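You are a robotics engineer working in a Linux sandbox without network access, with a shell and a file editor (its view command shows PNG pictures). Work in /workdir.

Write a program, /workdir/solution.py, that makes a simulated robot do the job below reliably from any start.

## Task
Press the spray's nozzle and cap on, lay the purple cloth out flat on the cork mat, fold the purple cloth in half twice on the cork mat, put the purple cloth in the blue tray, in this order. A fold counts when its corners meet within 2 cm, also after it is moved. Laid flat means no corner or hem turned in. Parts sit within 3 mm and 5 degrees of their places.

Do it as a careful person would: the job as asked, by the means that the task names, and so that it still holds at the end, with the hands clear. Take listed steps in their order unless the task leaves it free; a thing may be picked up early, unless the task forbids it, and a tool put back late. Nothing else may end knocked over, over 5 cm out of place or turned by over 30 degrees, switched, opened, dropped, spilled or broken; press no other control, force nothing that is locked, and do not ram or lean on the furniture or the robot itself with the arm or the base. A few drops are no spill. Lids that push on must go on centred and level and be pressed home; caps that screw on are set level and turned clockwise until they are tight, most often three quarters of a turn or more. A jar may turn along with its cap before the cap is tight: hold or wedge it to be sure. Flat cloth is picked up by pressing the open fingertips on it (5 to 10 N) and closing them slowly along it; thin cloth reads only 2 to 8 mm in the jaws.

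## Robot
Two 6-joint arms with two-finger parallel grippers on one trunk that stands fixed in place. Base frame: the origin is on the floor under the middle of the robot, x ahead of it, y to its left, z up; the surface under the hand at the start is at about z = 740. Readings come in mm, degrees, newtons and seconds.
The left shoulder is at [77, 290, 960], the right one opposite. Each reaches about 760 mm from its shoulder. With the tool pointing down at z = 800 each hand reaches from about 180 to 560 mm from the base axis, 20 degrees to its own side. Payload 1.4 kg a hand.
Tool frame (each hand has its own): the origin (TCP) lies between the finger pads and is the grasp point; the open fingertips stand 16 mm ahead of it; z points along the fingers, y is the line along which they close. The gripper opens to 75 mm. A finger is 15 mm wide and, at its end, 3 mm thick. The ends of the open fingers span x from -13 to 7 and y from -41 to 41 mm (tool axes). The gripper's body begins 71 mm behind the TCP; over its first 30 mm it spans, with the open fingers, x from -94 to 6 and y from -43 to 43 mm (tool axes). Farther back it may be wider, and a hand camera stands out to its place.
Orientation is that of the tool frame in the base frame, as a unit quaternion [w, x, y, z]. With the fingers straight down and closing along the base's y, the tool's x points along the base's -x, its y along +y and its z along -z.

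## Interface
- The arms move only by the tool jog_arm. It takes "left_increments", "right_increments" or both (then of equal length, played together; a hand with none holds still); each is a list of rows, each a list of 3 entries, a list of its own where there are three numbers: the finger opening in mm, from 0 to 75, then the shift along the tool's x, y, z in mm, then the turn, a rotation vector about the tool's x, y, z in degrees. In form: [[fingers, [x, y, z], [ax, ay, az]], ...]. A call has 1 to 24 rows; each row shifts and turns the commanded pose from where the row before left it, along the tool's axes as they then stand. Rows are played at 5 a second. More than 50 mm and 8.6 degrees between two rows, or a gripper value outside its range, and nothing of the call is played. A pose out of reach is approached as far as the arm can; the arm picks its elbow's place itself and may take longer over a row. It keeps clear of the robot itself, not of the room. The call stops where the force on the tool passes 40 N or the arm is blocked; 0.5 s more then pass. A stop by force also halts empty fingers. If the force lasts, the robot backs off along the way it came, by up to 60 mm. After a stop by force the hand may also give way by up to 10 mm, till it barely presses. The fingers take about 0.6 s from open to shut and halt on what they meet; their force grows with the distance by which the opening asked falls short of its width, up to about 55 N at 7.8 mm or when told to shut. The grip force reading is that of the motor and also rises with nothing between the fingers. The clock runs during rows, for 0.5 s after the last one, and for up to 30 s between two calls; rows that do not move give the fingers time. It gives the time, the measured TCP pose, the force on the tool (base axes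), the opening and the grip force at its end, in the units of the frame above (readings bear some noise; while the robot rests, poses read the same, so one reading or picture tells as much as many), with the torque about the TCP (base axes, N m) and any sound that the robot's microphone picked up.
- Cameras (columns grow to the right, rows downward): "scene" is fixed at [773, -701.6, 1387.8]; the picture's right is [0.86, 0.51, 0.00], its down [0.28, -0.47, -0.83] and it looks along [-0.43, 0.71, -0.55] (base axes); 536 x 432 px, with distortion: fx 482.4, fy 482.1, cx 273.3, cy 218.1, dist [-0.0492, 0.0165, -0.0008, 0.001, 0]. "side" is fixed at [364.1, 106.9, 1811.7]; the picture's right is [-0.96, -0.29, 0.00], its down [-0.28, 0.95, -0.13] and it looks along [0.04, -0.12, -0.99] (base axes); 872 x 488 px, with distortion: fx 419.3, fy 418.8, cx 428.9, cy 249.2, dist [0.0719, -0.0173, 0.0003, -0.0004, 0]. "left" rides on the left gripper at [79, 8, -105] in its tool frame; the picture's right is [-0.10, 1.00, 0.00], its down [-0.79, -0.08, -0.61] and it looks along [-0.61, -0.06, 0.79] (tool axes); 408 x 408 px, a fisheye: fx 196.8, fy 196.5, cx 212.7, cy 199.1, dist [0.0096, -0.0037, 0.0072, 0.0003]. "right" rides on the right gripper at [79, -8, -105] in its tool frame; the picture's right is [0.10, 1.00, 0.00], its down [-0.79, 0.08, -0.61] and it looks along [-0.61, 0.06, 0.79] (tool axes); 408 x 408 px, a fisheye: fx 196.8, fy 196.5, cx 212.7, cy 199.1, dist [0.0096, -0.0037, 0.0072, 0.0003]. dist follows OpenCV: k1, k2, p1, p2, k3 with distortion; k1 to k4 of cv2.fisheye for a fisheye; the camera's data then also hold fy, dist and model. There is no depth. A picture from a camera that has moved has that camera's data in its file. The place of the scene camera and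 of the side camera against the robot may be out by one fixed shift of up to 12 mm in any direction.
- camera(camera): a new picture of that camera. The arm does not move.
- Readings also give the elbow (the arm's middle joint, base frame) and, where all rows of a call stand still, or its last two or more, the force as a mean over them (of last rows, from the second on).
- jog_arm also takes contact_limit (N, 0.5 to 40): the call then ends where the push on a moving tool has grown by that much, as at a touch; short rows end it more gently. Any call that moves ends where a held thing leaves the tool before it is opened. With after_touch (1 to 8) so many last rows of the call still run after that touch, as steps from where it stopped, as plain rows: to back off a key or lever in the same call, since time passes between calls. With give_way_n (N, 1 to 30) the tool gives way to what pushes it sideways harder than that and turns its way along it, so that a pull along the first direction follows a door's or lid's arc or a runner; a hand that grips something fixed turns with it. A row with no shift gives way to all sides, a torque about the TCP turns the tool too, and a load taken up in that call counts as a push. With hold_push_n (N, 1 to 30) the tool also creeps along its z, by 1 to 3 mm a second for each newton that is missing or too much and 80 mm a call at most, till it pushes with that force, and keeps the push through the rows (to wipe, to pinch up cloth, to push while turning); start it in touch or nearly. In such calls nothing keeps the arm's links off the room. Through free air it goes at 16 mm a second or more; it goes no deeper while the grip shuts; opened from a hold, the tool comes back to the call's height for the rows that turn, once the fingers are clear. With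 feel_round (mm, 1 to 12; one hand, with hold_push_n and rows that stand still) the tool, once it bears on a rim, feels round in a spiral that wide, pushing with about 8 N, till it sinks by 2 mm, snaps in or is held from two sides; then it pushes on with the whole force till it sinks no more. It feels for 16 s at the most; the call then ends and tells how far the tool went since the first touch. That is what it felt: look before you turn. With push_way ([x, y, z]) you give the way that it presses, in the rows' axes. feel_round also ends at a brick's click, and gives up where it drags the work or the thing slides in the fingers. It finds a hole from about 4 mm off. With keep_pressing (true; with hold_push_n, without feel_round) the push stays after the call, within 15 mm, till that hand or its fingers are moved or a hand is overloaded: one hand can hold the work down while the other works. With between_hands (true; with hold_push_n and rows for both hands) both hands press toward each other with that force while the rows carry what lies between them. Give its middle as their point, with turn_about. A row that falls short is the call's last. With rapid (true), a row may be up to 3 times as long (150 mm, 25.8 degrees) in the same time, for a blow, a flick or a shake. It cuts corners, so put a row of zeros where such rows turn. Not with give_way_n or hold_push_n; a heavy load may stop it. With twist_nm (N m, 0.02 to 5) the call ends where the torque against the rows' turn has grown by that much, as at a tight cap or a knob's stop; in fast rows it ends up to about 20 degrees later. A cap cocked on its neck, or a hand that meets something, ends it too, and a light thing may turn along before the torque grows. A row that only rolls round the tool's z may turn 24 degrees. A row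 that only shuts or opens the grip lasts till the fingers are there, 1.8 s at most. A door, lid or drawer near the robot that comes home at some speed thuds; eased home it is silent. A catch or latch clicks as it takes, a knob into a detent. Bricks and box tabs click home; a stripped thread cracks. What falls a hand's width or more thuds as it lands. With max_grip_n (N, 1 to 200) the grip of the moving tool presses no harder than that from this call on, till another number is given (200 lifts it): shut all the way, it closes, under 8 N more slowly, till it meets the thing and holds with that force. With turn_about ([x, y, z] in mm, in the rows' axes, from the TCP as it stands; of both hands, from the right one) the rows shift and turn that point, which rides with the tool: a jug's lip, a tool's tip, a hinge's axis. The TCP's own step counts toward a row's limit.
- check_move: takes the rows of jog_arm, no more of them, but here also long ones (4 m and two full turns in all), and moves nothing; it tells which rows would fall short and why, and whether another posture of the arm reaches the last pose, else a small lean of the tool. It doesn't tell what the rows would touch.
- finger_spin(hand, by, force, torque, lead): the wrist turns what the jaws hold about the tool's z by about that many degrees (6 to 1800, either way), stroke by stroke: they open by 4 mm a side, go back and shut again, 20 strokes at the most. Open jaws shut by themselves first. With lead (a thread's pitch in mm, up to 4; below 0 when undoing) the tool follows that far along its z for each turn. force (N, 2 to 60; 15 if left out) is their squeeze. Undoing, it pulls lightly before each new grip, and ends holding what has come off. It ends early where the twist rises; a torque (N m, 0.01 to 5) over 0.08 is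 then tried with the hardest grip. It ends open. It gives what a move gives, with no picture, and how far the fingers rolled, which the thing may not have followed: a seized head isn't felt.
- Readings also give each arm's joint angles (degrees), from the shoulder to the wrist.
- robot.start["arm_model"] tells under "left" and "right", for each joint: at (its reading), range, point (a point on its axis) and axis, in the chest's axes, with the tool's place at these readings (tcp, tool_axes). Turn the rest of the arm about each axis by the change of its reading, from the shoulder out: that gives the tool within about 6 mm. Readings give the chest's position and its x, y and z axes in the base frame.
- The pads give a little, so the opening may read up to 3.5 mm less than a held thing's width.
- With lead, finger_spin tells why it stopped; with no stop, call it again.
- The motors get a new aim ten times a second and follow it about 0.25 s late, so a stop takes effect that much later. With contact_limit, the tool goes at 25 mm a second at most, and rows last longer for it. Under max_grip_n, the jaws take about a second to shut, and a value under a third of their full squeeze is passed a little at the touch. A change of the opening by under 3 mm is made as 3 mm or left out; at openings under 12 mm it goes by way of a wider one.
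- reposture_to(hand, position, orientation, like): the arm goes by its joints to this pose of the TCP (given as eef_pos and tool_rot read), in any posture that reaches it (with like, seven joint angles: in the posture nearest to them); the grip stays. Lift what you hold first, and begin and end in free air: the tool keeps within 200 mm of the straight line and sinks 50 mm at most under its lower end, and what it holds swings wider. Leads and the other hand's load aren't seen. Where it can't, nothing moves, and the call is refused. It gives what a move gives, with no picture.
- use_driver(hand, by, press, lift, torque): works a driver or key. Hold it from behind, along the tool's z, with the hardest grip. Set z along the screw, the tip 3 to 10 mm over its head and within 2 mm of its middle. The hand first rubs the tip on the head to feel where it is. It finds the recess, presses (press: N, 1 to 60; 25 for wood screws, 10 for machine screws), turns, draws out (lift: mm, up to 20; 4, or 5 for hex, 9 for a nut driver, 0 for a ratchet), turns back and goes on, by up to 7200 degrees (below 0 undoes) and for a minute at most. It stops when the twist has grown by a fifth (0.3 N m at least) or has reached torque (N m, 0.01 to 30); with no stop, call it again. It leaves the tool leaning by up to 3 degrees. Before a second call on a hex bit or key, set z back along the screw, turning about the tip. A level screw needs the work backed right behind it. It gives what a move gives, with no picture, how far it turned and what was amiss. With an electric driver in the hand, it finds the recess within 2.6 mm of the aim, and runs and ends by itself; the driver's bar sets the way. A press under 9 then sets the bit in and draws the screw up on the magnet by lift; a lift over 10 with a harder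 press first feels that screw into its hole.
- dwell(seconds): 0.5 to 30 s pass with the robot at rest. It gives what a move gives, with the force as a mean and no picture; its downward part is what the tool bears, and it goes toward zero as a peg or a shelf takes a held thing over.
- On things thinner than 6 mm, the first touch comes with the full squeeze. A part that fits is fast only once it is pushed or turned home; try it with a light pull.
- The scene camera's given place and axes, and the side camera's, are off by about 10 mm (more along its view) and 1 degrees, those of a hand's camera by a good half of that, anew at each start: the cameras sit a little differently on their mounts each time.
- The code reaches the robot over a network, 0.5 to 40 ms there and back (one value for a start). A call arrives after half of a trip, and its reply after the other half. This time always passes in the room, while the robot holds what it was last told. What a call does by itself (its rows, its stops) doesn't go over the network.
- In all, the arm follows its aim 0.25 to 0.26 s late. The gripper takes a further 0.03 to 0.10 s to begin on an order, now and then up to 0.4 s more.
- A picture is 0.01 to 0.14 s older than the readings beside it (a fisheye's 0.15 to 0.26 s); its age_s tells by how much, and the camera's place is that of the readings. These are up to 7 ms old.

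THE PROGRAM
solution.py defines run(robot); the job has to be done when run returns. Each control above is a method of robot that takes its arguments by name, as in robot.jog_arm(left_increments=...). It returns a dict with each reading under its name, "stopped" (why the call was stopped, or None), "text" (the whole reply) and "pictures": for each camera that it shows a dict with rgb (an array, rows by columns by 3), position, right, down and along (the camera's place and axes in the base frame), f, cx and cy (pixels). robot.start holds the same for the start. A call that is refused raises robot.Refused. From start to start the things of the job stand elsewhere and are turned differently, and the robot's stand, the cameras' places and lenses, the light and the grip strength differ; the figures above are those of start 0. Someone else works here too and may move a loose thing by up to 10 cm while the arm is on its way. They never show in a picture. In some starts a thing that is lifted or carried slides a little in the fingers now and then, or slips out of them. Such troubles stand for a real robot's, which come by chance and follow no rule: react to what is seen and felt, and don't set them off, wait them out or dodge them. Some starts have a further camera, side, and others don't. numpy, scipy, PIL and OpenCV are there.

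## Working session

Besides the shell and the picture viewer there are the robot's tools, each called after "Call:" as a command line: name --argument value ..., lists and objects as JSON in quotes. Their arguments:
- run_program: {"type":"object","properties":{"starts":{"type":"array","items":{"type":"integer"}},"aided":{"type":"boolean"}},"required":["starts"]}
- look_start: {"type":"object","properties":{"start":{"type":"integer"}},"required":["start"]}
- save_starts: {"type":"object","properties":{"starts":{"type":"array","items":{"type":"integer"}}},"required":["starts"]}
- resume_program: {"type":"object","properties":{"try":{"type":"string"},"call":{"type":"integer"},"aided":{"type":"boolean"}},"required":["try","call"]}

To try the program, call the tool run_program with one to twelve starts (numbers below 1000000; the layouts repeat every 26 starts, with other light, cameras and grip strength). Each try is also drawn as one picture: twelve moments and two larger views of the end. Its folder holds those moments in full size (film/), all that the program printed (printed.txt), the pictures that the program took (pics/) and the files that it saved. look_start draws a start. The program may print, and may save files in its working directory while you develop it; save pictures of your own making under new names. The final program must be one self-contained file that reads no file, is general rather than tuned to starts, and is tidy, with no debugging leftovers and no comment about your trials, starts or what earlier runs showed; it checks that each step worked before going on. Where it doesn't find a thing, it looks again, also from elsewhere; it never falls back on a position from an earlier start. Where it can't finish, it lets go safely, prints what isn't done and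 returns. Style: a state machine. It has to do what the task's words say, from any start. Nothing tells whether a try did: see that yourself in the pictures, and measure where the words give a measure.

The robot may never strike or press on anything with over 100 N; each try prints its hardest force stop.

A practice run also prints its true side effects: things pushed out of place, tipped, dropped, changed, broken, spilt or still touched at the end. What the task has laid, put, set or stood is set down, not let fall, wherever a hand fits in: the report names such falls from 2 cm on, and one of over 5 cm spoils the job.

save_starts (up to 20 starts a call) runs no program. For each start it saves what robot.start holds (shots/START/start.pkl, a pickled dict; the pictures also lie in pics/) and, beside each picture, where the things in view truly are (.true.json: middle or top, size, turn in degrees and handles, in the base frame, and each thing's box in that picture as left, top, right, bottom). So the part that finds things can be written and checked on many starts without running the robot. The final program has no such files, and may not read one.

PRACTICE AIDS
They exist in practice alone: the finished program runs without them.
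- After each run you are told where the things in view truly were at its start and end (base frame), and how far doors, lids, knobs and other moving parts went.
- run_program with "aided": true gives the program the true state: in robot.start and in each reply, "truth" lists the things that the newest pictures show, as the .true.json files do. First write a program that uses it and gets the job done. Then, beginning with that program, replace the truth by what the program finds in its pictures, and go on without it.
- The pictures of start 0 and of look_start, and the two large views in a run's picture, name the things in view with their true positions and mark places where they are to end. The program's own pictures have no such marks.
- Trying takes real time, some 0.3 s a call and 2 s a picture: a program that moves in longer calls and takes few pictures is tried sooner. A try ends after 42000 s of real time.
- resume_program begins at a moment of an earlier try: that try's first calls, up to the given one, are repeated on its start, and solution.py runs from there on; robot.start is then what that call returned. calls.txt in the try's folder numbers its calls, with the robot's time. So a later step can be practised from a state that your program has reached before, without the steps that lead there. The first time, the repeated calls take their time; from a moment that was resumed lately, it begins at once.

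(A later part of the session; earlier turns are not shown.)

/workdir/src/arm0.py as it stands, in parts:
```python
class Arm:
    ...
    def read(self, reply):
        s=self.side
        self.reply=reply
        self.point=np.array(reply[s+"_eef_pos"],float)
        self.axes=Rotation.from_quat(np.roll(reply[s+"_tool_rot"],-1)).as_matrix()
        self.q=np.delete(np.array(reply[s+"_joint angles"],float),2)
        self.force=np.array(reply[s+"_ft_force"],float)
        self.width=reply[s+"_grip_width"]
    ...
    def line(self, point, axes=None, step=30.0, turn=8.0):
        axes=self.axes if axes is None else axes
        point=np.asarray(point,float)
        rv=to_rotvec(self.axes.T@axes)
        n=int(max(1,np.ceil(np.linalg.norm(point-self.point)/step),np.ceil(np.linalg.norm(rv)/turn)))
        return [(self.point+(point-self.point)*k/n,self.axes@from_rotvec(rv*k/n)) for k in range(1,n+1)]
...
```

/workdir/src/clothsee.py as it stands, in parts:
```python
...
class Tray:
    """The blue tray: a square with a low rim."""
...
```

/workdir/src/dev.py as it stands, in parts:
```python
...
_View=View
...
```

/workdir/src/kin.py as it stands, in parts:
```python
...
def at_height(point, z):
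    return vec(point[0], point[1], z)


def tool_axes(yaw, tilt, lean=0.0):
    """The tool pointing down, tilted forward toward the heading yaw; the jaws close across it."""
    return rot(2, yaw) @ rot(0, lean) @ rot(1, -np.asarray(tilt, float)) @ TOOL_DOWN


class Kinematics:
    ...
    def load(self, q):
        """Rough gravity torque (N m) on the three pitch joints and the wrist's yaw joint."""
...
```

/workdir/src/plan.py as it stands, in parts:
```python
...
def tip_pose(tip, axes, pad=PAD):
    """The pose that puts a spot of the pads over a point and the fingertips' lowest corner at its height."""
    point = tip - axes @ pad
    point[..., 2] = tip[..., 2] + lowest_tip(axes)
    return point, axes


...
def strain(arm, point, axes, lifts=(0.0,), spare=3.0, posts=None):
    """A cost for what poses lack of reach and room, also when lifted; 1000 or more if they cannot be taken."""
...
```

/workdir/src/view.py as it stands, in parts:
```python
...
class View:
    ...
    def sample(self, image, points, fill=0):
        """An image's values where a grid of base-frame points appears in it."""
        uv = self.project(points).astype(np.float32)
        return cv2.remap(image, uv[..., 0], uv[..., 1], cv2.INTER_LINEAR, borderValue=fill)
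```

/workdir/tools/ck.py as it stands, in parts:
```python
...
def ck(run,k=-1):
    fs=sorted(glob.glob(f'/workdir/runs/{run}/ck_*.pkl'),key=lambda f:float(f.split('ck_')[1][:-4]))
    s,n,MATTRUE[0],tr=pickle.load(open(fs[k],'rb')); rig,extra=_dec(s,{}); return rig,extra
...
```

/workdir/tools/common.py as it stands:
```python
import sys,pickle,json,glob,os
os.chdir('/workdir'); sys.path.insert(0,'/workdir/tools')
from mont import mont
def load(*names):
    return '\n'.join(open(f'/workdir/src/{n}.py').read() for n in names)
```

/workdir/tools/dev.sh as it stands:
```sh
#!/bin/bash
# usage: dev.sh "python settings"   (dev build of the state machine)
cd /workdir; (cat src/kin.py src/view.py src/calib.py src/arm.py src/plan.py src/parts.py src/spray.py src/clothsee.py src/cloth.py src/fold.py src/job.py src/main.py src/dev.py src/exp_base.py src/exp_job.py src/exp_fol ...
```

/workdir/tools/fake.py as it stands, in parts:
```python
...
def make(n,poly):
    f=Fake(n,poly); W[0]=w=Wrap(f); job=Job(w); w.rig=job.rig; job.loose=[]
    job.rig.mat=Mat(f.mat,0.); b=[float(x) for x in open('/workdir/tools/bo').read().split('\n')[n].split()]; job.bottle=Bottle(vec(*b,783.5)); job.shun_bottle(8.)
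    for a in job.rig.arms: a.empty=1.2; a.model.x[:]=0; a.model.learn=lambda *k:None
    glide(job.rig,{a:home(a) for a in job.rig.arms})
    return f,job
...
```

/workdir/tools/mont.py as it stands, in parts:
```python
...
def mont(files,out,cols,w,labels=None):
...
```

```bash
cd /workdir && cat /tmp/s.py; tools/py /tmp/s.py 'rake|tow|free' 114_start19 114_start12 114_start21; cat src/plan.py
```

```text
exec(open('/workdir/tools/ck.py').read())
import re
ims=[];lab=[]
for r in sys.argv[2:]:
    S,mat=shots(r); k=0
    for v in S:
        if v.tag and re.search(sys.argv[1],v.tag) and not v.fisheye and k<6:
            m=purple(v.image)>.5; b=blobs(m,100)
            if not b: continue
            ys,xs=np.nonzero(b[0]); u,w=int(xs.mean()),int(ys.mean()); h=60
            ims.append(cv2.resize(cv2.copyMakeBorder(v.bgr,h,h,h,h,0)[w:w+2*h,u:u+2*h],None,fx=4,fy=4,interpolation=cv2.INTER_CUBIC)); lab.append(f'{r[-7:]} {v.n} {v.tag}'); k+=1
mont(ims,'view/a.png',6,320,lab)


# ---------------------------------------------------------------- choosing postures

PAD = vec(2.0, 0.0, 16.0)
HAND_BALLS = np.array([[-14, 20, -25, 14], [-40, 22, -55, 20], [-76, 34, -90, 22], [-20, 34, -90, 22],
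                       [-26, 72, -118, 18], [-66, 58, -118, 18]], float)
HAND_BALLS = np.vstack([HAND_BALLS, HAND_BALLS * [1, -1, 1, 1],
                        [[-44, 0, -150, 48], [-52, 0, -200, 64], [40, 0, -135, 14], [80, 0, -104, 22]]])
BALL_RADII = np.concatenate([HAND_BALLS[:, 3], [40.0, 36.0, 36.0, 36.0, 50.0, 62.0]])
ARM_RADII = BALL_RADII + np.concatenate([np.zeros(len(HAND_BALLS)), [34.0, 22.0, 8.0, 0.0, 0.0, 0.0]])
CHEST_X, CHEST_TOP = 165.0, 960.0
# Room round the mat that is not the job's (low and high corner): wall, parts board, repair stand, leaflet.
KEEP_OUT = np.array([[[-900, 480, 0], [900, 900, 2000]], [[-85, -500, 0], [135, -328, 757]],
                     [[-85, -900, 0], [135, -500, 782]], [[162, -900, 0], [360, -353, 1005]]], float)
YAWS, TILTS = (grid.ravel() for grid in np.meshgrid(np.arange(-180.0, 180.0, 7.5), np.arange(-20.0, 76.0, 5.0)))
POSTURES = tool_axes(YAWS, TILTS)
EASINGS = np.array([from_rotvec([x, y, 0.0]) @ rot(2, z) for x in range(-70, 71, 10) for y in range(-70, 71, 10)
                    for z in (-90, -65, -45, -30, -15, 0, 15, 30, 45, 65, 90) if np.hypot(x, y) < 75.0])


def angle_between(a, b):
    return np.degrees(np.arccos(np.clip(((a * b).sum((-1, -2)) - 1.0) / 2.0, -1.0, 1.0)))


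def halfway(a, b):
    """The postures midway between others."""
    left, _, right = np.linalg.svd(a + b)
    return left @ right


def lowest_tip(axes):
    """How far the fingertips reach below the TCP."""
    return -axes[..., 2, 2] * 16.0 + np.maximum(-axes[..., 2, 0] * 7.0, axes[..., 2, 0] * 13.0)


def tip_pose(tip, axes, pad=PAD):
    """The pose that puts a spot of the pads over a point and the fingertips' lowest corner at its height."""
    point = tip - axes @ pad
    point[..., 2] = tip[..., 2] + lowest_tip(axes)
    return point, axes


def tip_of(pose):
    return at_height(pose[0] + pose[1] @ PAD, pose[0][2] - lowest_tip(pose[1]))


def balls(arm, point, axes):
    """Centres of balls that cover the hand and the forearm."""
    _, elbow, wrist, hand = arm.kin.chain(arm.kin.inverse(point, axes))[:4]
    links = [elbow + (wrist - elbow) * share for share in (0.0, 0.25, 0.5, 0.75, 1.0)] + [(wrist + hand) / 2]
    return np.concatenate([point[..., None, :] + HAND_BALLS[:, :3] @ np.swapaxes(axes, -1, -2), np.stack(links, -2)], -2)


def gap(first, second):
    """The least distance between two sets of balls."""
    squares = (first ** 2).sum(-1)[..., None] + (second ** 2).sum(-1)[..., None, :] - 2.0 * first @ np.swapaxes(second, -1, -2)
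    return (np.sqrt(np.abs(squares)) - ARM_RADII[:, None] - ARM_RADII).min((-1, -2))


def headroom(centres, rig, posts=None):
    """The least distance of balls from the bench, the chest, the room kept out of, the tray's rim and upright posts."""
    x, y, z = np.moveaxis(centres, -1, 0)
    chest = np.hypot(np.maximum(x - CHEST_X, 0.0), np.maximum(z - CHEST_TOP, 0.0))
    room = np.minimum(z - TABLE_Z, chest)
    local = np.concatenate([rig.mat.local(centres), z[..., None]], -1)
    for low, high in KEEP_OUT:
        room = np.minimum(room, norm(np.maximum(np.maximum(low - local, local - high), 0.0)))
    if rig.tray is not None:
        beside = np.abs(np.abs(rig.tray.local(centres)).max(-1) - Tray.HALF)
        room = np.minimum(room, np.hypot(np.maximum(beside - 3.0, 0.0), np.maximum(z - Tray.RIM, 0.0)))
    for place, radius, top in (rig.posts if posts is None else posts).values():
        beside = np.maximum(norm(centres[..., :2] - place[:2]) - radius, 0.0)
        room = np.minimum(room, np.hypot(beside, np.maximum(z - top, 0.0)))
    return (room - BALL_RADII).min(-1)


def strain(arm, point, axes, lifts=(0.0,), spare=3.0, posts=None):
    """A cost for what poses lack of reach and room, also when lifted; 1000 or more if they cannot be taken."""
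    cost = 0.0
    for lift in lifts:
        margin = arm.margin(point + UP * lift, axes)
        room = headroom(balls(arm, point + UP * lift, axes), arm.rig, posts)
        cost = cost + 1000.0 * (margin < spare) + 4.0 * np.maximum(8.0 - margin, 0.0)
        cost = cost + 1000.0 * (room < 2.0) + 2.0 * np.maximum(12.0 - room, 0.0)
    return cost


def best_postures(tips, options, costs, lifts=(0.0,)):
    """The cheapest of each arm's options for its fingertips' spot that keep the arms apart, and the cost of them all."""
    arms = list(tips)
    costs = [costs[arm] + strain(arm, *tip_pose(tips[arm], options[arm]), lifts) for arm in arms]
    order = [np.argsort(cost)[:150] for cost in costs]
    if len(arms) == 1:
        return {arms[0]: options[arms[0]][order[0][0]]}, costs[0].min()
    first, second = (balls(arm, *tip_pose(tips[arm], options[arm][best])) for arm, best in zip(arms, order))
    apart = gap(first[:, None], second[None])
    total = costs[0][order[0]][:, None] + costs[1][order[1]] + 1000.0 * (apart < 30.0) + 4.0 * np.maximum(60.0 - apart, 0.0)
    picks = np.unravel_index(total.argmin(), total.shape)
    return {arm: options[arm][best[pick]] for arm, best, pick in zip(arms, order, picks)}, total.min()


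def home(arm):
    """A pose at the arm's own side, clear of the work."""
    return vec(300.0, 290.0 * arm.kin.sign, 1030.0), tool_axes(0.0, 5.0)


def joint_ways(ends, step=35.0):
    """Poses for each arm between two sets of joint angles, in equal numbers of rows, kept from dipping to the bench."""
    for count in range(1, 200):
        ways = {arm: arm.model.tool(a + (b - a) * np.linspace(0, 1, count + 1)[:, None]) for arm, (a, b) in ends.items()}
        if all(norm(np.diff(points, axis=0)).max() < step and angle_between(axes[1:], axes[:-1]).max() < 7.5
               for points, axes in ways.values()):
            break
    for points, _ in ways.values():
        points[:, 2] = np.maximum(points[:, 2], min(points[0, 2], points[-1, 2], MAT_Z + 110.0))
    return ways


def glide(rig, goals, grips=None):
    """Move hands through free air by their joints, by the shortest route that keeps them clear."""
    now = {arm: arm.kin.inverse(*arm.aim) for arm in rig.arms}
    end = {arm: arm.model.joints(*goals[arm]) if arm in goals else now[arm] for arm in rig.arms}
    rest = {arm: arm.model.joints(*home(arm)) for arm in rig.arms}
    stops = {arm: [(now[arm], now[arm]), (end[arm], end[arm]), (now[arm], end[arm])]
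             + [(rest[arm], rest[arm]), (rest[arm], end[arm]), (now[arm], rest[arm])] * (arm in goals) for arm in rig.arms}
    routes = [[now, end]] + [[now, *({rig.left: a, rig.right: b} for a, b in zip(left, right)), end]
                             for left in stops[rig.left] for right in stops[rig.right]]
    best = None
    for route in sorted(routes, key=lambda r: sum(max(np.abs(a[arm] - b[arm]).max() for arm in a) for a, b in zip(r, r[1:]))):
        legs = [joint_ways({arm: (a[arm], b[arm]) for arm in a}) for a, b in zip(route, route[1:])
                if any(a[arm] is not b[arm] for arm in a)]
        if not legs:
            return None
        ways = {arm: [np.concatenate([leg[arm][k][1:] for leg in legs]) for k in (0, 1)] for arm in rig.arms}
        covers = [balls(arm, *ways[arm]) for arm in rig.arms]
        room = np.min([gap(*covers) - 35.0] + [headroom(cover, rig) for arm, cover in zip(rig.arms, covers) if arm in goals], 0)
        lack = min(15.0, room[0], room[-1]) - 1.0 - room.min()
        if best is None or lack < best[0]:
            best = lack, ways
        if lack <= 0.0:
            break
    if best[0] > 15.0:
        raise Failed("there is no clear way for the arms")
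    return rig.play({arm: list(zip(*best[1][arm])) for arm in goals}, grips)


def plan_carry(starts, ways, wishes, step=22.0):
    """Poses that lead fingertips along ways together, each hand as near as it can be to the axes wished for, and their cost."""
    last, poses, worst = starts, {arm: [] for arm in ways}, 0.0
    for k in range(len(next(iter(ways.values())))):
        tips = {arm: way[k] for arm, way in ways.items()}
        options = {arm: EASINGS @ wishes[arm][k] for arm in ways}
        costs = {arm: angle_between(EASINGS, np.eye(3)) + angle_between(options[arm], last[arm][1]) ** 2 / 60.0 for arm in ways}
        postures, cost = best_postures(tips, options, costs)
        goals, worst = {arm: tip_pose(tips[arm], postures[arm]) for arm in ways}, max(worst, cost)
        count = max(len(path(last[arm], goals[arm], step)) for arm in ways)
        for arm in ways:
            start, spin = tip_of(last[arm]), to_rotvec(last[arm][1].T @ postures[arm])
            poses[arm] += [tip_pose(start + (tips[arm] - start) * share, last[arm][1] @ from_rotvec(spin * share))
                           for share in np.arange(1, count + 1) / count]
        last = goals
    return poses, worst
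```

View /workdir/view/a.png

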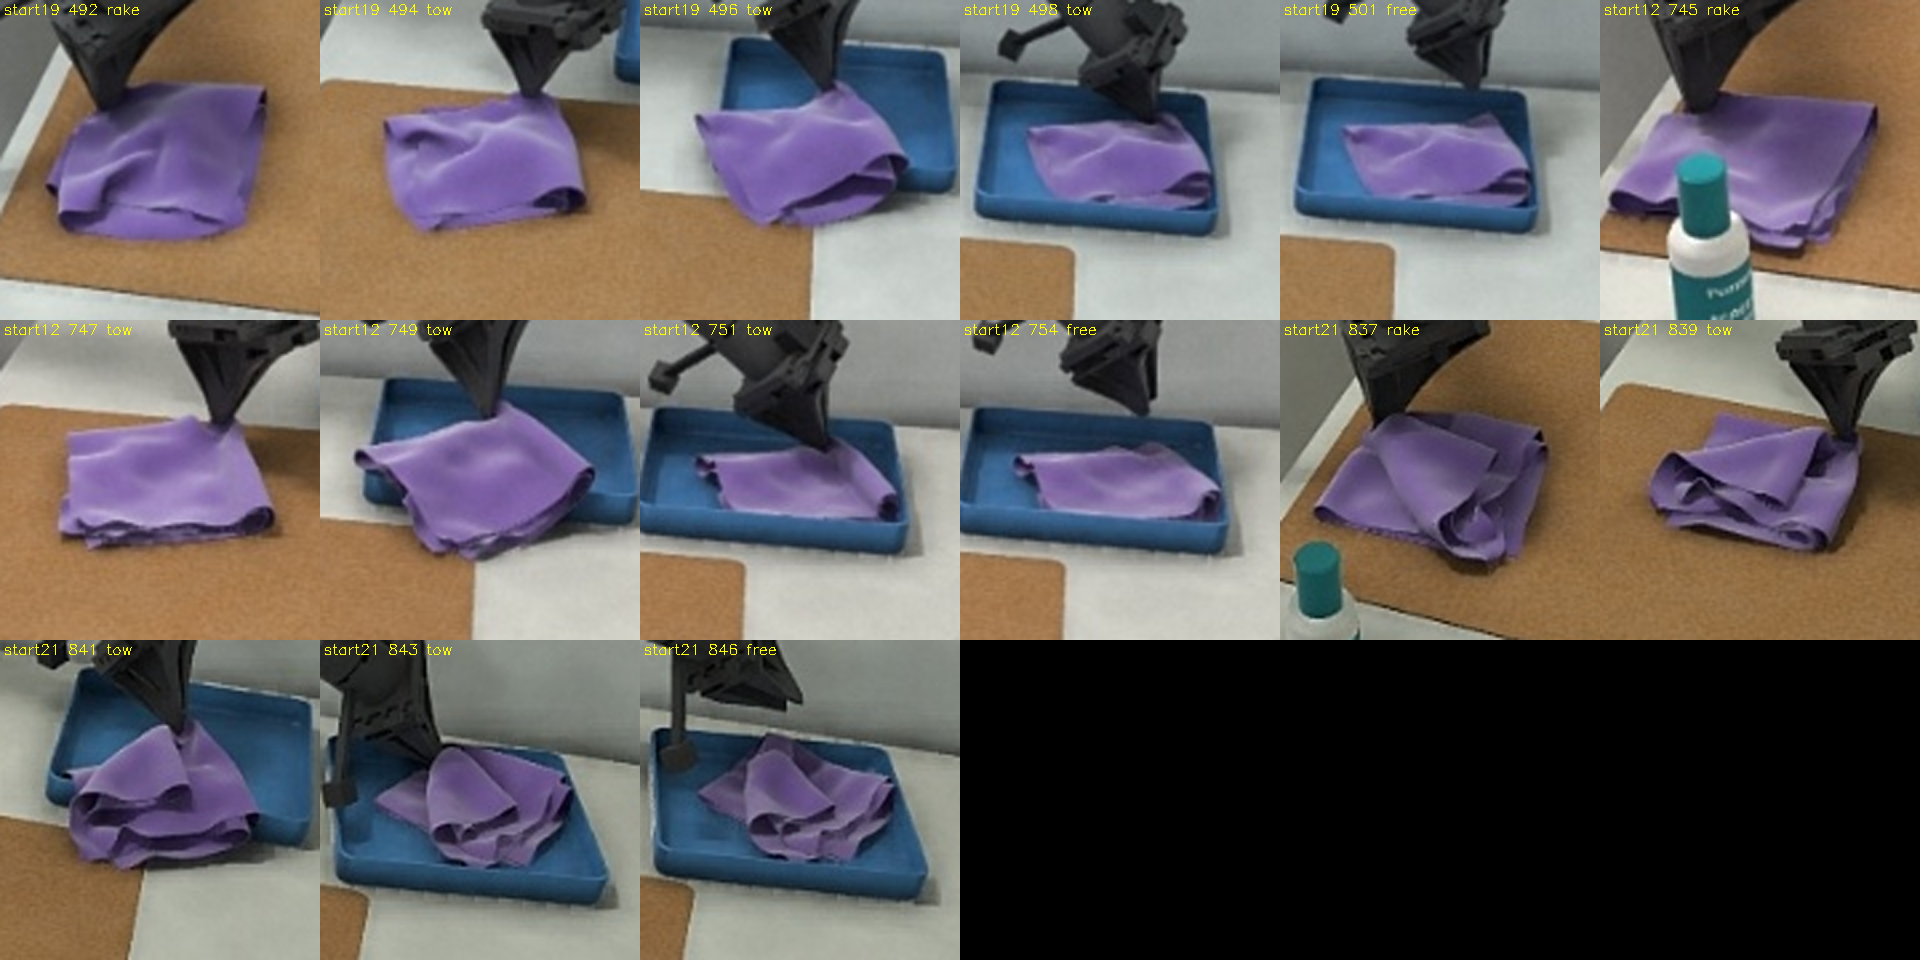

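```bash
cd /workdir && cat tools/force.py; cat src/arm.py | sed -n 1,188p
```

```text
# usage: force.py layout state flat|strip|stripx|quarter [PAR overrides]  : one state against the fake robot
exec(open('/workdir/tools/fake.py').read())
import sys
print=builtins.print
def log(*a):
    if str(a[0]).strip() not in('hover','QUAD','halves','tray'): print(*[np.round(x,1) if isinstance(x,float) else x for x in a])
def rel(tag,arms,way,wish): print('   ',tag,int(angle_between(arms[0].axes,wish)),end='')
def show(*a): pass
def spy(t): pass
def mark(*a): pass
def rect(c,hx,hy,yaw=0): return (np.array([[hx,hy],[-hx,hy],[-hx,-hy],[hx,-hy]])@rot(2,yaw)[:2,:2].T+c[:2])
_held=held
def held(t,holds):
    _held(t,holds)
    if t=='pulled': f.poly=f.poly+[-(max(f.poly[:,0].max()+m[0]-max(m[0]-30.,PAR['far']),0)-12),0]
    if t=='lifted': pass
_rise=rise
def rise(rig,arms,by=UP*70.):
    _rise(rig,arms,by)
    if abs(by[2]-30.)<.1: f.poly=np.minimum(f.poly,[999,f.poly[:,1].max()-45])
if len(sys.argv)>4: PAR.update(eval(sys.argv[4]))
for n in map(int,sys.argv[1].split(',')):
    f,job=make(n,[[0,0]]*4); rig=job.rig; m=rig.mat.centre; print('=====',n,m)
    f.poly=dict(flat=rect(work_place(rig)-m,148,148,2),strip=rect(np.clip(vec(460.,-70.,743.)-m,[-8,10,0],[8,10,0]),148,73,-28),s52=rect(vec(452.,-27.,743.)-m,148,73,-28),stripy=rect(vec(max(m[0]-18,PAR['far'])-74-m[0],work_place(rig)[1]-m[1],0),74,146,1),stripx=rect(vec(-25,0,0),148,73,-2),
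      quarter=rect(vec(max(m[0]-18,PAR['far'])-74-m[0],work_place(rig)[1]-m[1]-73,0),73,73,0))[sys.argv[3]]
    job.rig.tray=Tray(m+[195,330,0],0.); job.seen=survey(rig); job.held_last=[c.point for c in job.seen.corners if (c.point-job.seen.centre)[0]*int(os.environ.get('HELD',0))>0]; [step(getattr(job,n)) for n in sys.argv[2].split(',')]

# ---------------------------------------------------------------- arms

class Failed(Exception):
    """A step did not work; the message says what was seen or felt."""


class GiveUp(Exception):
    """The job cannot be finished; the message says why."""


def path(start, end, step=30.0, turn=7.0):
    """Evenly spaced poses on the straight way from one pose to another, without the first."""
    spin = to_rotvec(start[1].T @ end[1])
    count = int(np.ceil(max(1.0, norm(end[0] - start[0]) / step, norm(spin) / turn)))
    return [(start[0] + (end[0] - start[0]) * k / count, start[1] @ from_rotvec(spin * k / count))
            for k in range(1, count + 1)]


class Arm:
    """One arm. Its point and axes are the true pose of the tool, as far as the model knows it."""

    LINK_GIVE = vec(0.04, 0.04, 0.05, 0.5, 0.7, 0.7)
    MOTOR_GIVE = vec(0.15, 0.125, 0.125, 1.8, 2.2, 2.5)

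    def __init__(self, rig, side, start):
        self.rig, self.side = rig, side
        self.kin = Kinematics(start["arm_model"][side], start["chest position"])
        self.read(start)
        camera = View(start["pictures"][side])
        point, axes = self.aim = self.kin.forward(self.q)
        self.model = TrueArm(self.kin, (axes.T @ (camera.origin - point), axes.T @ camera.axes))
        self.grip = min(self.width, OPEN)
        self.held, self.unloaded = None, []

    def read(self, reply):
        angles = np.delete(np.array(reply[self.side + "_joint angles"], float), 2)
        self.q = self.kin.inverse(np.array(reply[self.side + "_eef_pos"], float), self.kin.forward(angles)[1])
        if np.abs(self.q - angles).max() > 1.0:
            self.q = angles
        self.width = reply[self.side + "_grip_width"]
        self.force = np.array(reply.get(self.side + "_mean force") or reply[self.side + "_ft_force"], float)

    @property
    def pose(self):
        return self.model.tool(self.q)

    @property
    def point(self):
        return self.pose[0]

    @property
    def axes(self):
        return self.pose[1]

    @property
    def aimed(self):
        """The true pose that the motors are told to hold."""
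        return self.model.tool(self.kin.inverse(*self.aim))

    def resync(self, lost, exact=False):
        """Keep the notion of the commanded pose near the measured one: stops and limits change it."""
        point, axes = self.kin.forward(self.q)
        miss, turn = point - self.aim[0], to_rotvec(self.aim[1].T @ axes)
        share = 1.0 if lost else 0.0 if exact else 1.0 if norm(miss) > 20.0 or norm(turn) > 6.0 else 0.15
        self.aim = self.aim[0] + share * miss, self.aim[1] @ from_rotvec(share * turn)

    def margin(self, point, axes):
        return self.kin.margin(self.model.joints(point, axes))

    def rows(self, poses, grips):
        """Rows that take the commanded pose through true poses, and the commanded pose after each."""
        rows, aims = [], [self.aim]
        for pose, grip in zip(poses, grips):
            point, axes = aims[-1]
            goal = aims[-1] if pose is None else self.kin.forward(self.model.joints(*pose))
            shift, turn = axes.T @ (goal[0] - point), to_rotvec(axes.T @ goal[1])
            shift, turn = shift / max(1.0, norm(shift) / 49.0), turn / max(1.0, norm(turn) / 8.5)
            rows.append([float(np.clip(grip, 0.0, OPEN)), shift.tolist(), turn.tolist()])
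            aims.append((point + axes @ shift, axes @ from_rotvec(turn)))
        return rows, aims[1:]

    def play(self, poses, grips=None, **options):
        return self.rig.play({self: poses}, None if grips is None else {self: grips}, **options)

    def move(self, point, axes=None, step=30.0, grip=None, **options):
        start = self.aimed
        poses = path(start, (np.asarray(point, float), start[1] if axes is None else axes), step)
        return self.play(poses, None if grip is None else [grip] * len(poses), **options)

    def shift(self, by, **options):
        return self.move(self.aimed[0] + by, **options)

    def sink(self, goal, axes, most=3.0, step=2.5, onward=False):
        """Go straight down to a point in short steps, or till the push passes most (N), gives way or something snaps.

        Under a push the soft joints would swing the tool aside, so the command leads against that.
        It starts in free air unless it goes onward from a touch. Returns the push, the height and whether it snapped."""
        self.unloaded = self.unloaded if onward else []
        point, push, peak, snapped = self.point, 3.0 * onward, 0.0, False
        for _ in range(70):
            give = vec(0.0, 0.0, -np.clip(point[2] - goal[2], 0.5, step), 0.0, 0.0, 0.0)
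            if push:
                give = self.kin.deflection(self.q, self.LINK_GIVE + self.MOTOR_GIVE)
                give *= -min(3.0, 4.0 / give[2])
            lean = to_rotvec(axes @ self.axes.T) - self.kin.deflection(self.q, self.LINK_GIVE)[3:] * push
            lean *= 0.25 * (norm(lean) > 1.5)
            aside = at_height(goal - point, 0.0) * (0.8 if push else 0.45)
            aimed = self.aimed
            stopped = self.play([(aimed[0] + give[:3] + aside, from_rotvec(give[3:] + lean) @ aimed[1]), None, None], exact=True)
            recent = self.unloaded[-8:] or [self.force[2]]
            push = self.force[2] - np.median(recent)
            if push < np.clip(np.ptp(recent) + 1.5, 3.0, 6.0):
                self.unloaded.append(self.force[2])
                push = 0.0
            point = self.point + self.kin.deflection(self.q, self.LINK_GIVE)[:3] * push
            peak, snapped = max(peak, push), "snap" in str(self.rig.reply.get("heard"))
            log('      sink', round(push, 1), point - goal, self.force, snapped)
            if snapped or stopped or push > most or peak > max(push + 6.0, 9.0) or point[2] < goal[2] + 0.4:
                break
            if push and norm((point - goal)[:2]) > 7.0:
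                break
        return push, point[2], snapped

    def fingers(self, opening, rows=1, **options):
        openings = np.linspace(min(self.width, OPEN), opening, rows + 1)[1:]
        return self.play([None] * rows, openings, **options)

    def glimpse(self):
        """The hand camera's view, placed by the arm's model alone: best for seeing things against the hand."""
        self.play([None] * 2)
        view = View(self.rig.picture(self.side))
        view.origin, view.axes = self.model.camera(self.q)
        return view

    def look(self):
        """The hand camera's view, placed by the mat. A view from a new posture also refines the model."""
        view = self.glimpse()
        if all(np.abs(pose[0] - self.q).max() > 5.0 for pose in self.model.poses):
            self.model.learn(view, self.q, self.width, self.rig.mat)
        view.origin, view.axes = self.model.camera(self.q)
        self.rig.mat.locate(view, (0.25, 1.5))
        return view


class Rig:
    """The robot: both arms and the fixed cameras."""

    def __init__(self, robot):
        self.robot = robot
        self.left, self.right = self.arms = [Arm(self, side, robot.start) for side in ("left", "right")]
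        self.fixed = {name: None for name in ("scene", "side") if name in robot.start["pictures"]}
        self.mat = self.tray = None
        self.posts = {}

    def picture(self, name):
        return self.robot.camera(camera=name)["pictures"][name]

    def look(self, name):
        """A fixed camera's view, placed by the mat the first time that it shows the mat well."""
        view = View(self.picture(name))
        if self.fixed[name] is not None:
            view.origin, view.axes = self.fixed[name]
        elif self.mat.locate(view, (1.0, 15.0)) is not None:
            self.fixed[name] = view.origin, view.axes
        view.placed = self.fixed[name] is not None
        return view

    def play(self, poses, grips=None, exact=False, **options):
        """Play poses (None: stay) and openings for one arm or both. Returns why it stopped, if it did."""
        grips = grips or {}
        count = max(len(p) for p in poses.values())
        plans = {}
        for arm, way in poses.items():
            openings = list(grips.get(arm, [arm.grip]))
            plans[arm] = arm.rows(list(way) + [None] * (count - len(way)), openings + openings[-1:] * count)
        for first in range(0, count, 24):
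            rows = {arm.side + "_increments": plan[0][first:first + 24] for arm, plan in plans.items()}
            self.reply = self.robot.jog_arm(**rows, **options)
            for arm in self.arms:
                arm.read(self.reply)
            for arm, (played, aims) in plans.items():
                last = min(first + 24, count) - 1
                arm.grip, arm.aim = played[last][0], aims[last]
                arm.resync(bool(self.reply["stopped"]) or "hold_push_n" in options, exact)
            if self.reply["stopped"]:
                return self.reply["stopped"]
        return None
```

```bash
cd /workdir && tools/dev.sh "$(cat /tmp/fl)" && cat > /tmp/r.py <<'E'
exec(open('/workdir/tools/fake.py').read())
print=builtins.print
def log(*a): pass
for n in (3,17):
    f,job=make(n,[[0,0]]*4); rig=job.rig; m=rig.mat.centre; rig.tray=Tray(m+[198,331,0],0.); a=rig.left
    print(n,rig.tray.centre)
    T=np.arange(0,76,2.5)
    for dx,dy in((-60,-70),(-30,-70),(-20,80),(0,80),(20,80),(40,80)):
        s=f'{dx,dy}'
        for z in (1,14,25,35,45,56):
            s+=f' z{z}:'
            for yaw in ((0,30,45,60) if dy<0 else (0,-15,-30,-45)):
                A=tool_axes(np.full_like(T,yaw),T); c=strain(a,*tip_pose(at_height(rig.tray.centre+[dx,dy,0],743+z),A))
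                ok=T[c<1000]; s+=f' {ok.min():.0f}-{ok.max():.0f}' if len(ok) else ' -'
        print(s)
E
tools/py /tmp/r.py
```

```text
3 [686. 311. 744.]
(-60, -70) z1: 20-50 22-50 25-50 38-50 z14: 20-55 22-55 28-55 38-55 z25: 20-60 22-60 28-60 40-60 z35: 22-62 25-62 28-62 40-62 z45: 22-68 25-68 28-68 40-68 z56: 22-72 25-72 30-72 42-72
(-30, -70) z1: 28-50 30-50 38-50 - z14: 28-55 32-55 38-55 - z25: 28-60 32-60 38-60 - z35: 28-62 32-62 38-62 - z45: 28-68 32-68 40-68 65-68 z56: 30-72 32-72 40-72 65-72
(-20, 80) z1: - - - - z14: - - - - z25: - - - - z35: - - - - z45: - - - - z56: - - - -
(0, 80) z1: - - - - z14: - - - - z25: - - - - z35: - - - - z45: - - - - z56: - - - -
(20, 80) z1: - - - - z14: - - - - z25: - - - - z35: - - - - z45: - - - - z56: - - - -
(40, 80) z1: - - - - z14: - - - - z25: - - - - z35: - - - - z45: - - - - z56: - - - -
17 [736. 261. 744.]
(-60, -70) z1: 32-50 40-50 - - z14: 35-55 40-55 55-55 - z25: 35-60 40-60 55-60 - z35: 35-62 42-62 55-62 - z45: 35-68 42-68 55-68 - z56: 35-72 42-72 55-72 -
(-30, -70) z1: 40-50 50-50 - - z14: 40-55 50-55 - - z25: 40-60 50-60 - - z35: 40-62 50-62 - - z45: 42-68 50-68 - - z56: 42-72 52-72 70-72 -
(-20, 80) z1: - - - - z14: - - - - z25: - - - - z35: - - - - z45: - - - - z56: - - - -
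(0, 80) z1: - - - - z14: - - - - z25: - - - - z35: - - - - z45: - - - - z56: - - - -
(20, 80) z1: - - - - z14: - - - - z25: - - - - z35: - - - - z45: - - - - z56: - - - -
(40, 80) z1: - - - - z14: - - - - z25: - - - - z35: - - - - z45: - - - - z56: - - - -
```

```bash
cd /workdir && ls shots | tr '\n' ' '; cat > /tmp/w.py <<'E'
exec(open('/workdir/tools/ck.py').read())
import json
ims=[];lab=[]
for n in (0,2,3,17,10,18):
    s=pickle.load(open(f'/workdir/shots/{n}/start.pkl','rb'))
    t=json.load(open(glob.glob(f'/workdir/shots/{n}/**/*scene*.true.json',recursive=True)[0]))
    t=t if isinstance(t,list) else t.get('things',t)
    m=np.array([x for x in t if 'mat' in x['name']][0]['top'])
    for cam in ('scene','side'):
        if cam not in s['pictures']: continue
        v=_View(s['pictures'][cam]); x,y=np.meshgrid(np.arange(500,-400,-2.),np.arange(800,100,-2.),indexing='ij')
        im=v.sample(np.ascontiguousarray(s['pictures'][cam]['rgb'][...,::-1]),np.dstack([x+m[0],y+m[1],0*x+740]))
        for yy in (480,520,560): cv2.line(im,((800-yy)//2,0),((800-yy)//2,60),(0,0,255),1);cv2.line(im,((800-yy)//2,200),((800-yy)//2,230),(0,0,255),1)
        ims.append(im);lab.append(f'{n} {cam}')
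mont(ims[:10],'view/a.png',5,350,lab[:10])
E
tools/py /tmp/w.py
```

```text
0 1 10 11 12 13 14 15 16 17 18 19 2 20 21 22 23 24 25 26 27 28 29 3 30 31 32 33 34 35 36 37 38 39 4 5 6 7 8 9 
```

View /workdir/view/a.png

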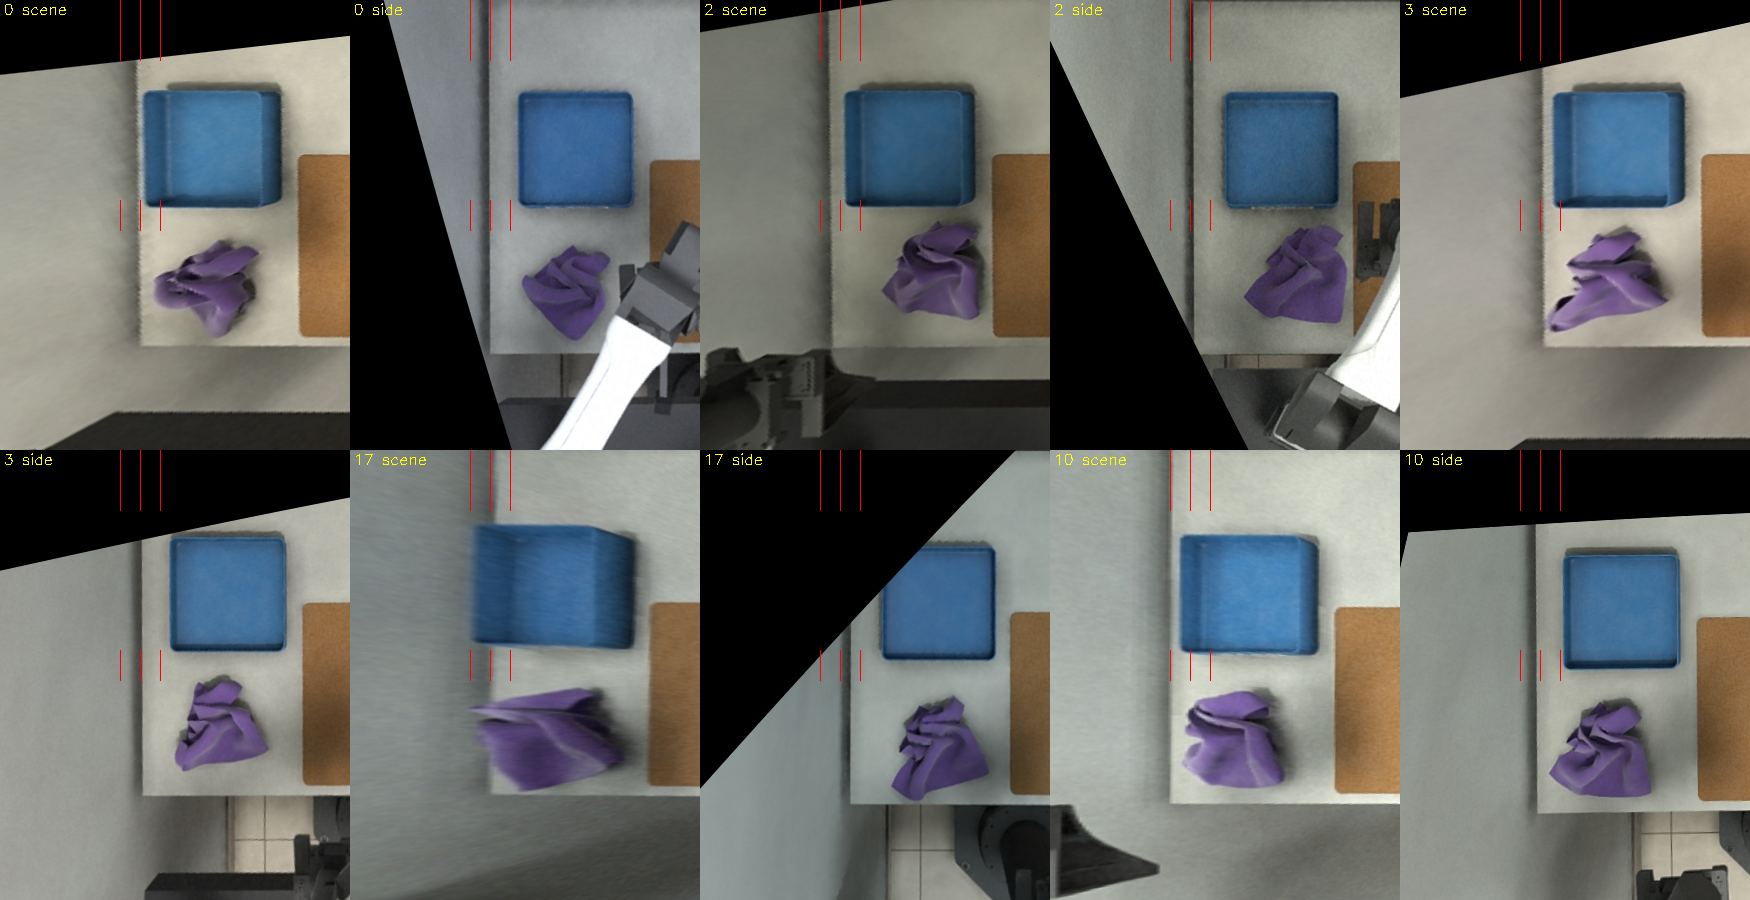

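```bash
cd /workdir && cat > /tmp/w2.py <<'E'
exec(open('/workdir/tools/ck.py').read())
import json
for n,px,edge in ((3,229,143),(10,1634-1400,1537-1400)):
    s=pickle.load(open(f'/workdir/shots/{n}/start.pkl','rb'))
    t=json.load(open(glob.glob(f'/workdir/shots/{n}/**/*scene*.true.json',recursive=True)[0]))
    t=t if isinstance(t,list) else t.get('things',t)
    m=np.array([x for x in t if 'mat' in x['name']][0]['top']); c=s['pictures']['side']['position']
    y=800-2*px+m[1]; print(n,c,c[1]+(y-c[1])*c[2]/(c[2]-740)-m[1],800-2*edge)
E
sed -i 's/^import json/import json;print=builtins.print/' /tmp/w2.py; tools/py /tmp/w2.py; sed -i 's/\[\[-900, 480, 0\]/[[-900, 510, 0]/' src/plan.py;  tools/dev.sh "$(cat /tmp/fl)"; sed -i 's/for dx,dy in((-60,-70),(-30,-70),/for dx,dy in((0,60),(30,60),/' /tmp/r.py; tools/py /tmp/r.py
```

```text
3 [ 677.9   31.5 1829.5] 539.3106929784306 514
10 [ 818.8   -9.  1802.5] 555.5670588235295 526
3 [686. 311. 744.]
(0, 60) z1: 35-50 35-50 40-40 - z14: 35-55 38-55 40-40 - z25: 35-60 38-60 40-40 - z35: 35-62 38-62 40-40 - z45: 35-68 38-68 - - z56: 35-72 38-68 - -
(30, 60) z1: - - - - z14: 42-42 - - - z25: 42-48 45-48 - - z35: 42-50 45-50 - - z45: 42-55 45-55 - - z56: 42-60 45-60 - -
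(-20, 80) z1: 30-50 - - - z14: 30-55 - - - z25: 30-60 - - - z35: 32-62 - - - z45: 32-68 - - - z56: 32-72 - - -
(0, 80) z1: 35-50 - - - z14: 35-55 - - - z25: 35-60 - - - z35: 35-62 - - - z45: 35-68 - - - z56: 38-72 - - -
(20, 80) z1: - - - - z14: 40-42 - - - z25: 40-48 - - - z35: 40-52 - - - z45: 40-58 - - - z56: 40-60 - - -
(40, 80) z1: - - - - z14: - - - - z25: 45-48 - - - z35: 45-50 - - - z45: 45-55 - - - z56: 45-60 - - -
17 [736. 261. 744.]
(0, 60) z1: 45-50 48-50 - - z14: 45-55 48-55 - - z25: 45-60 48-60 - - z35: 45-62 48-62 - - z45: 45-68 48-68 - - z56: 48-72 48-68 - -
(30, 60) z1: - - - - z14: - - - - z25: - - - - z35: - - - - z45: 55-55 - - - z56: 55-60 58-60 - -
(-20, 80) z1: 40-50 - - - z14: 40-55 - - - z25: 40-60 - - - z35: 42-62 - - - z45: 42-68 - - - z56: 42-72 - - -
(0, 80) z1: 45-50 - - - z14: 45-55 - - - z25: 45-60 - - - z35: 48-62 - - - z45: 48-68 - - - z56: 48-72 - - -
(20, 80) z1: - - - - z14: - - - - z25: - - - - z35: 52-52 - - - z45: 52-58 - - - z56: 52-60 - - -
(40, 80) z1: - - - - z14: - - - - z25: - - - - z35: - - - - z45: - - - - z56: 58-60 - - -
```

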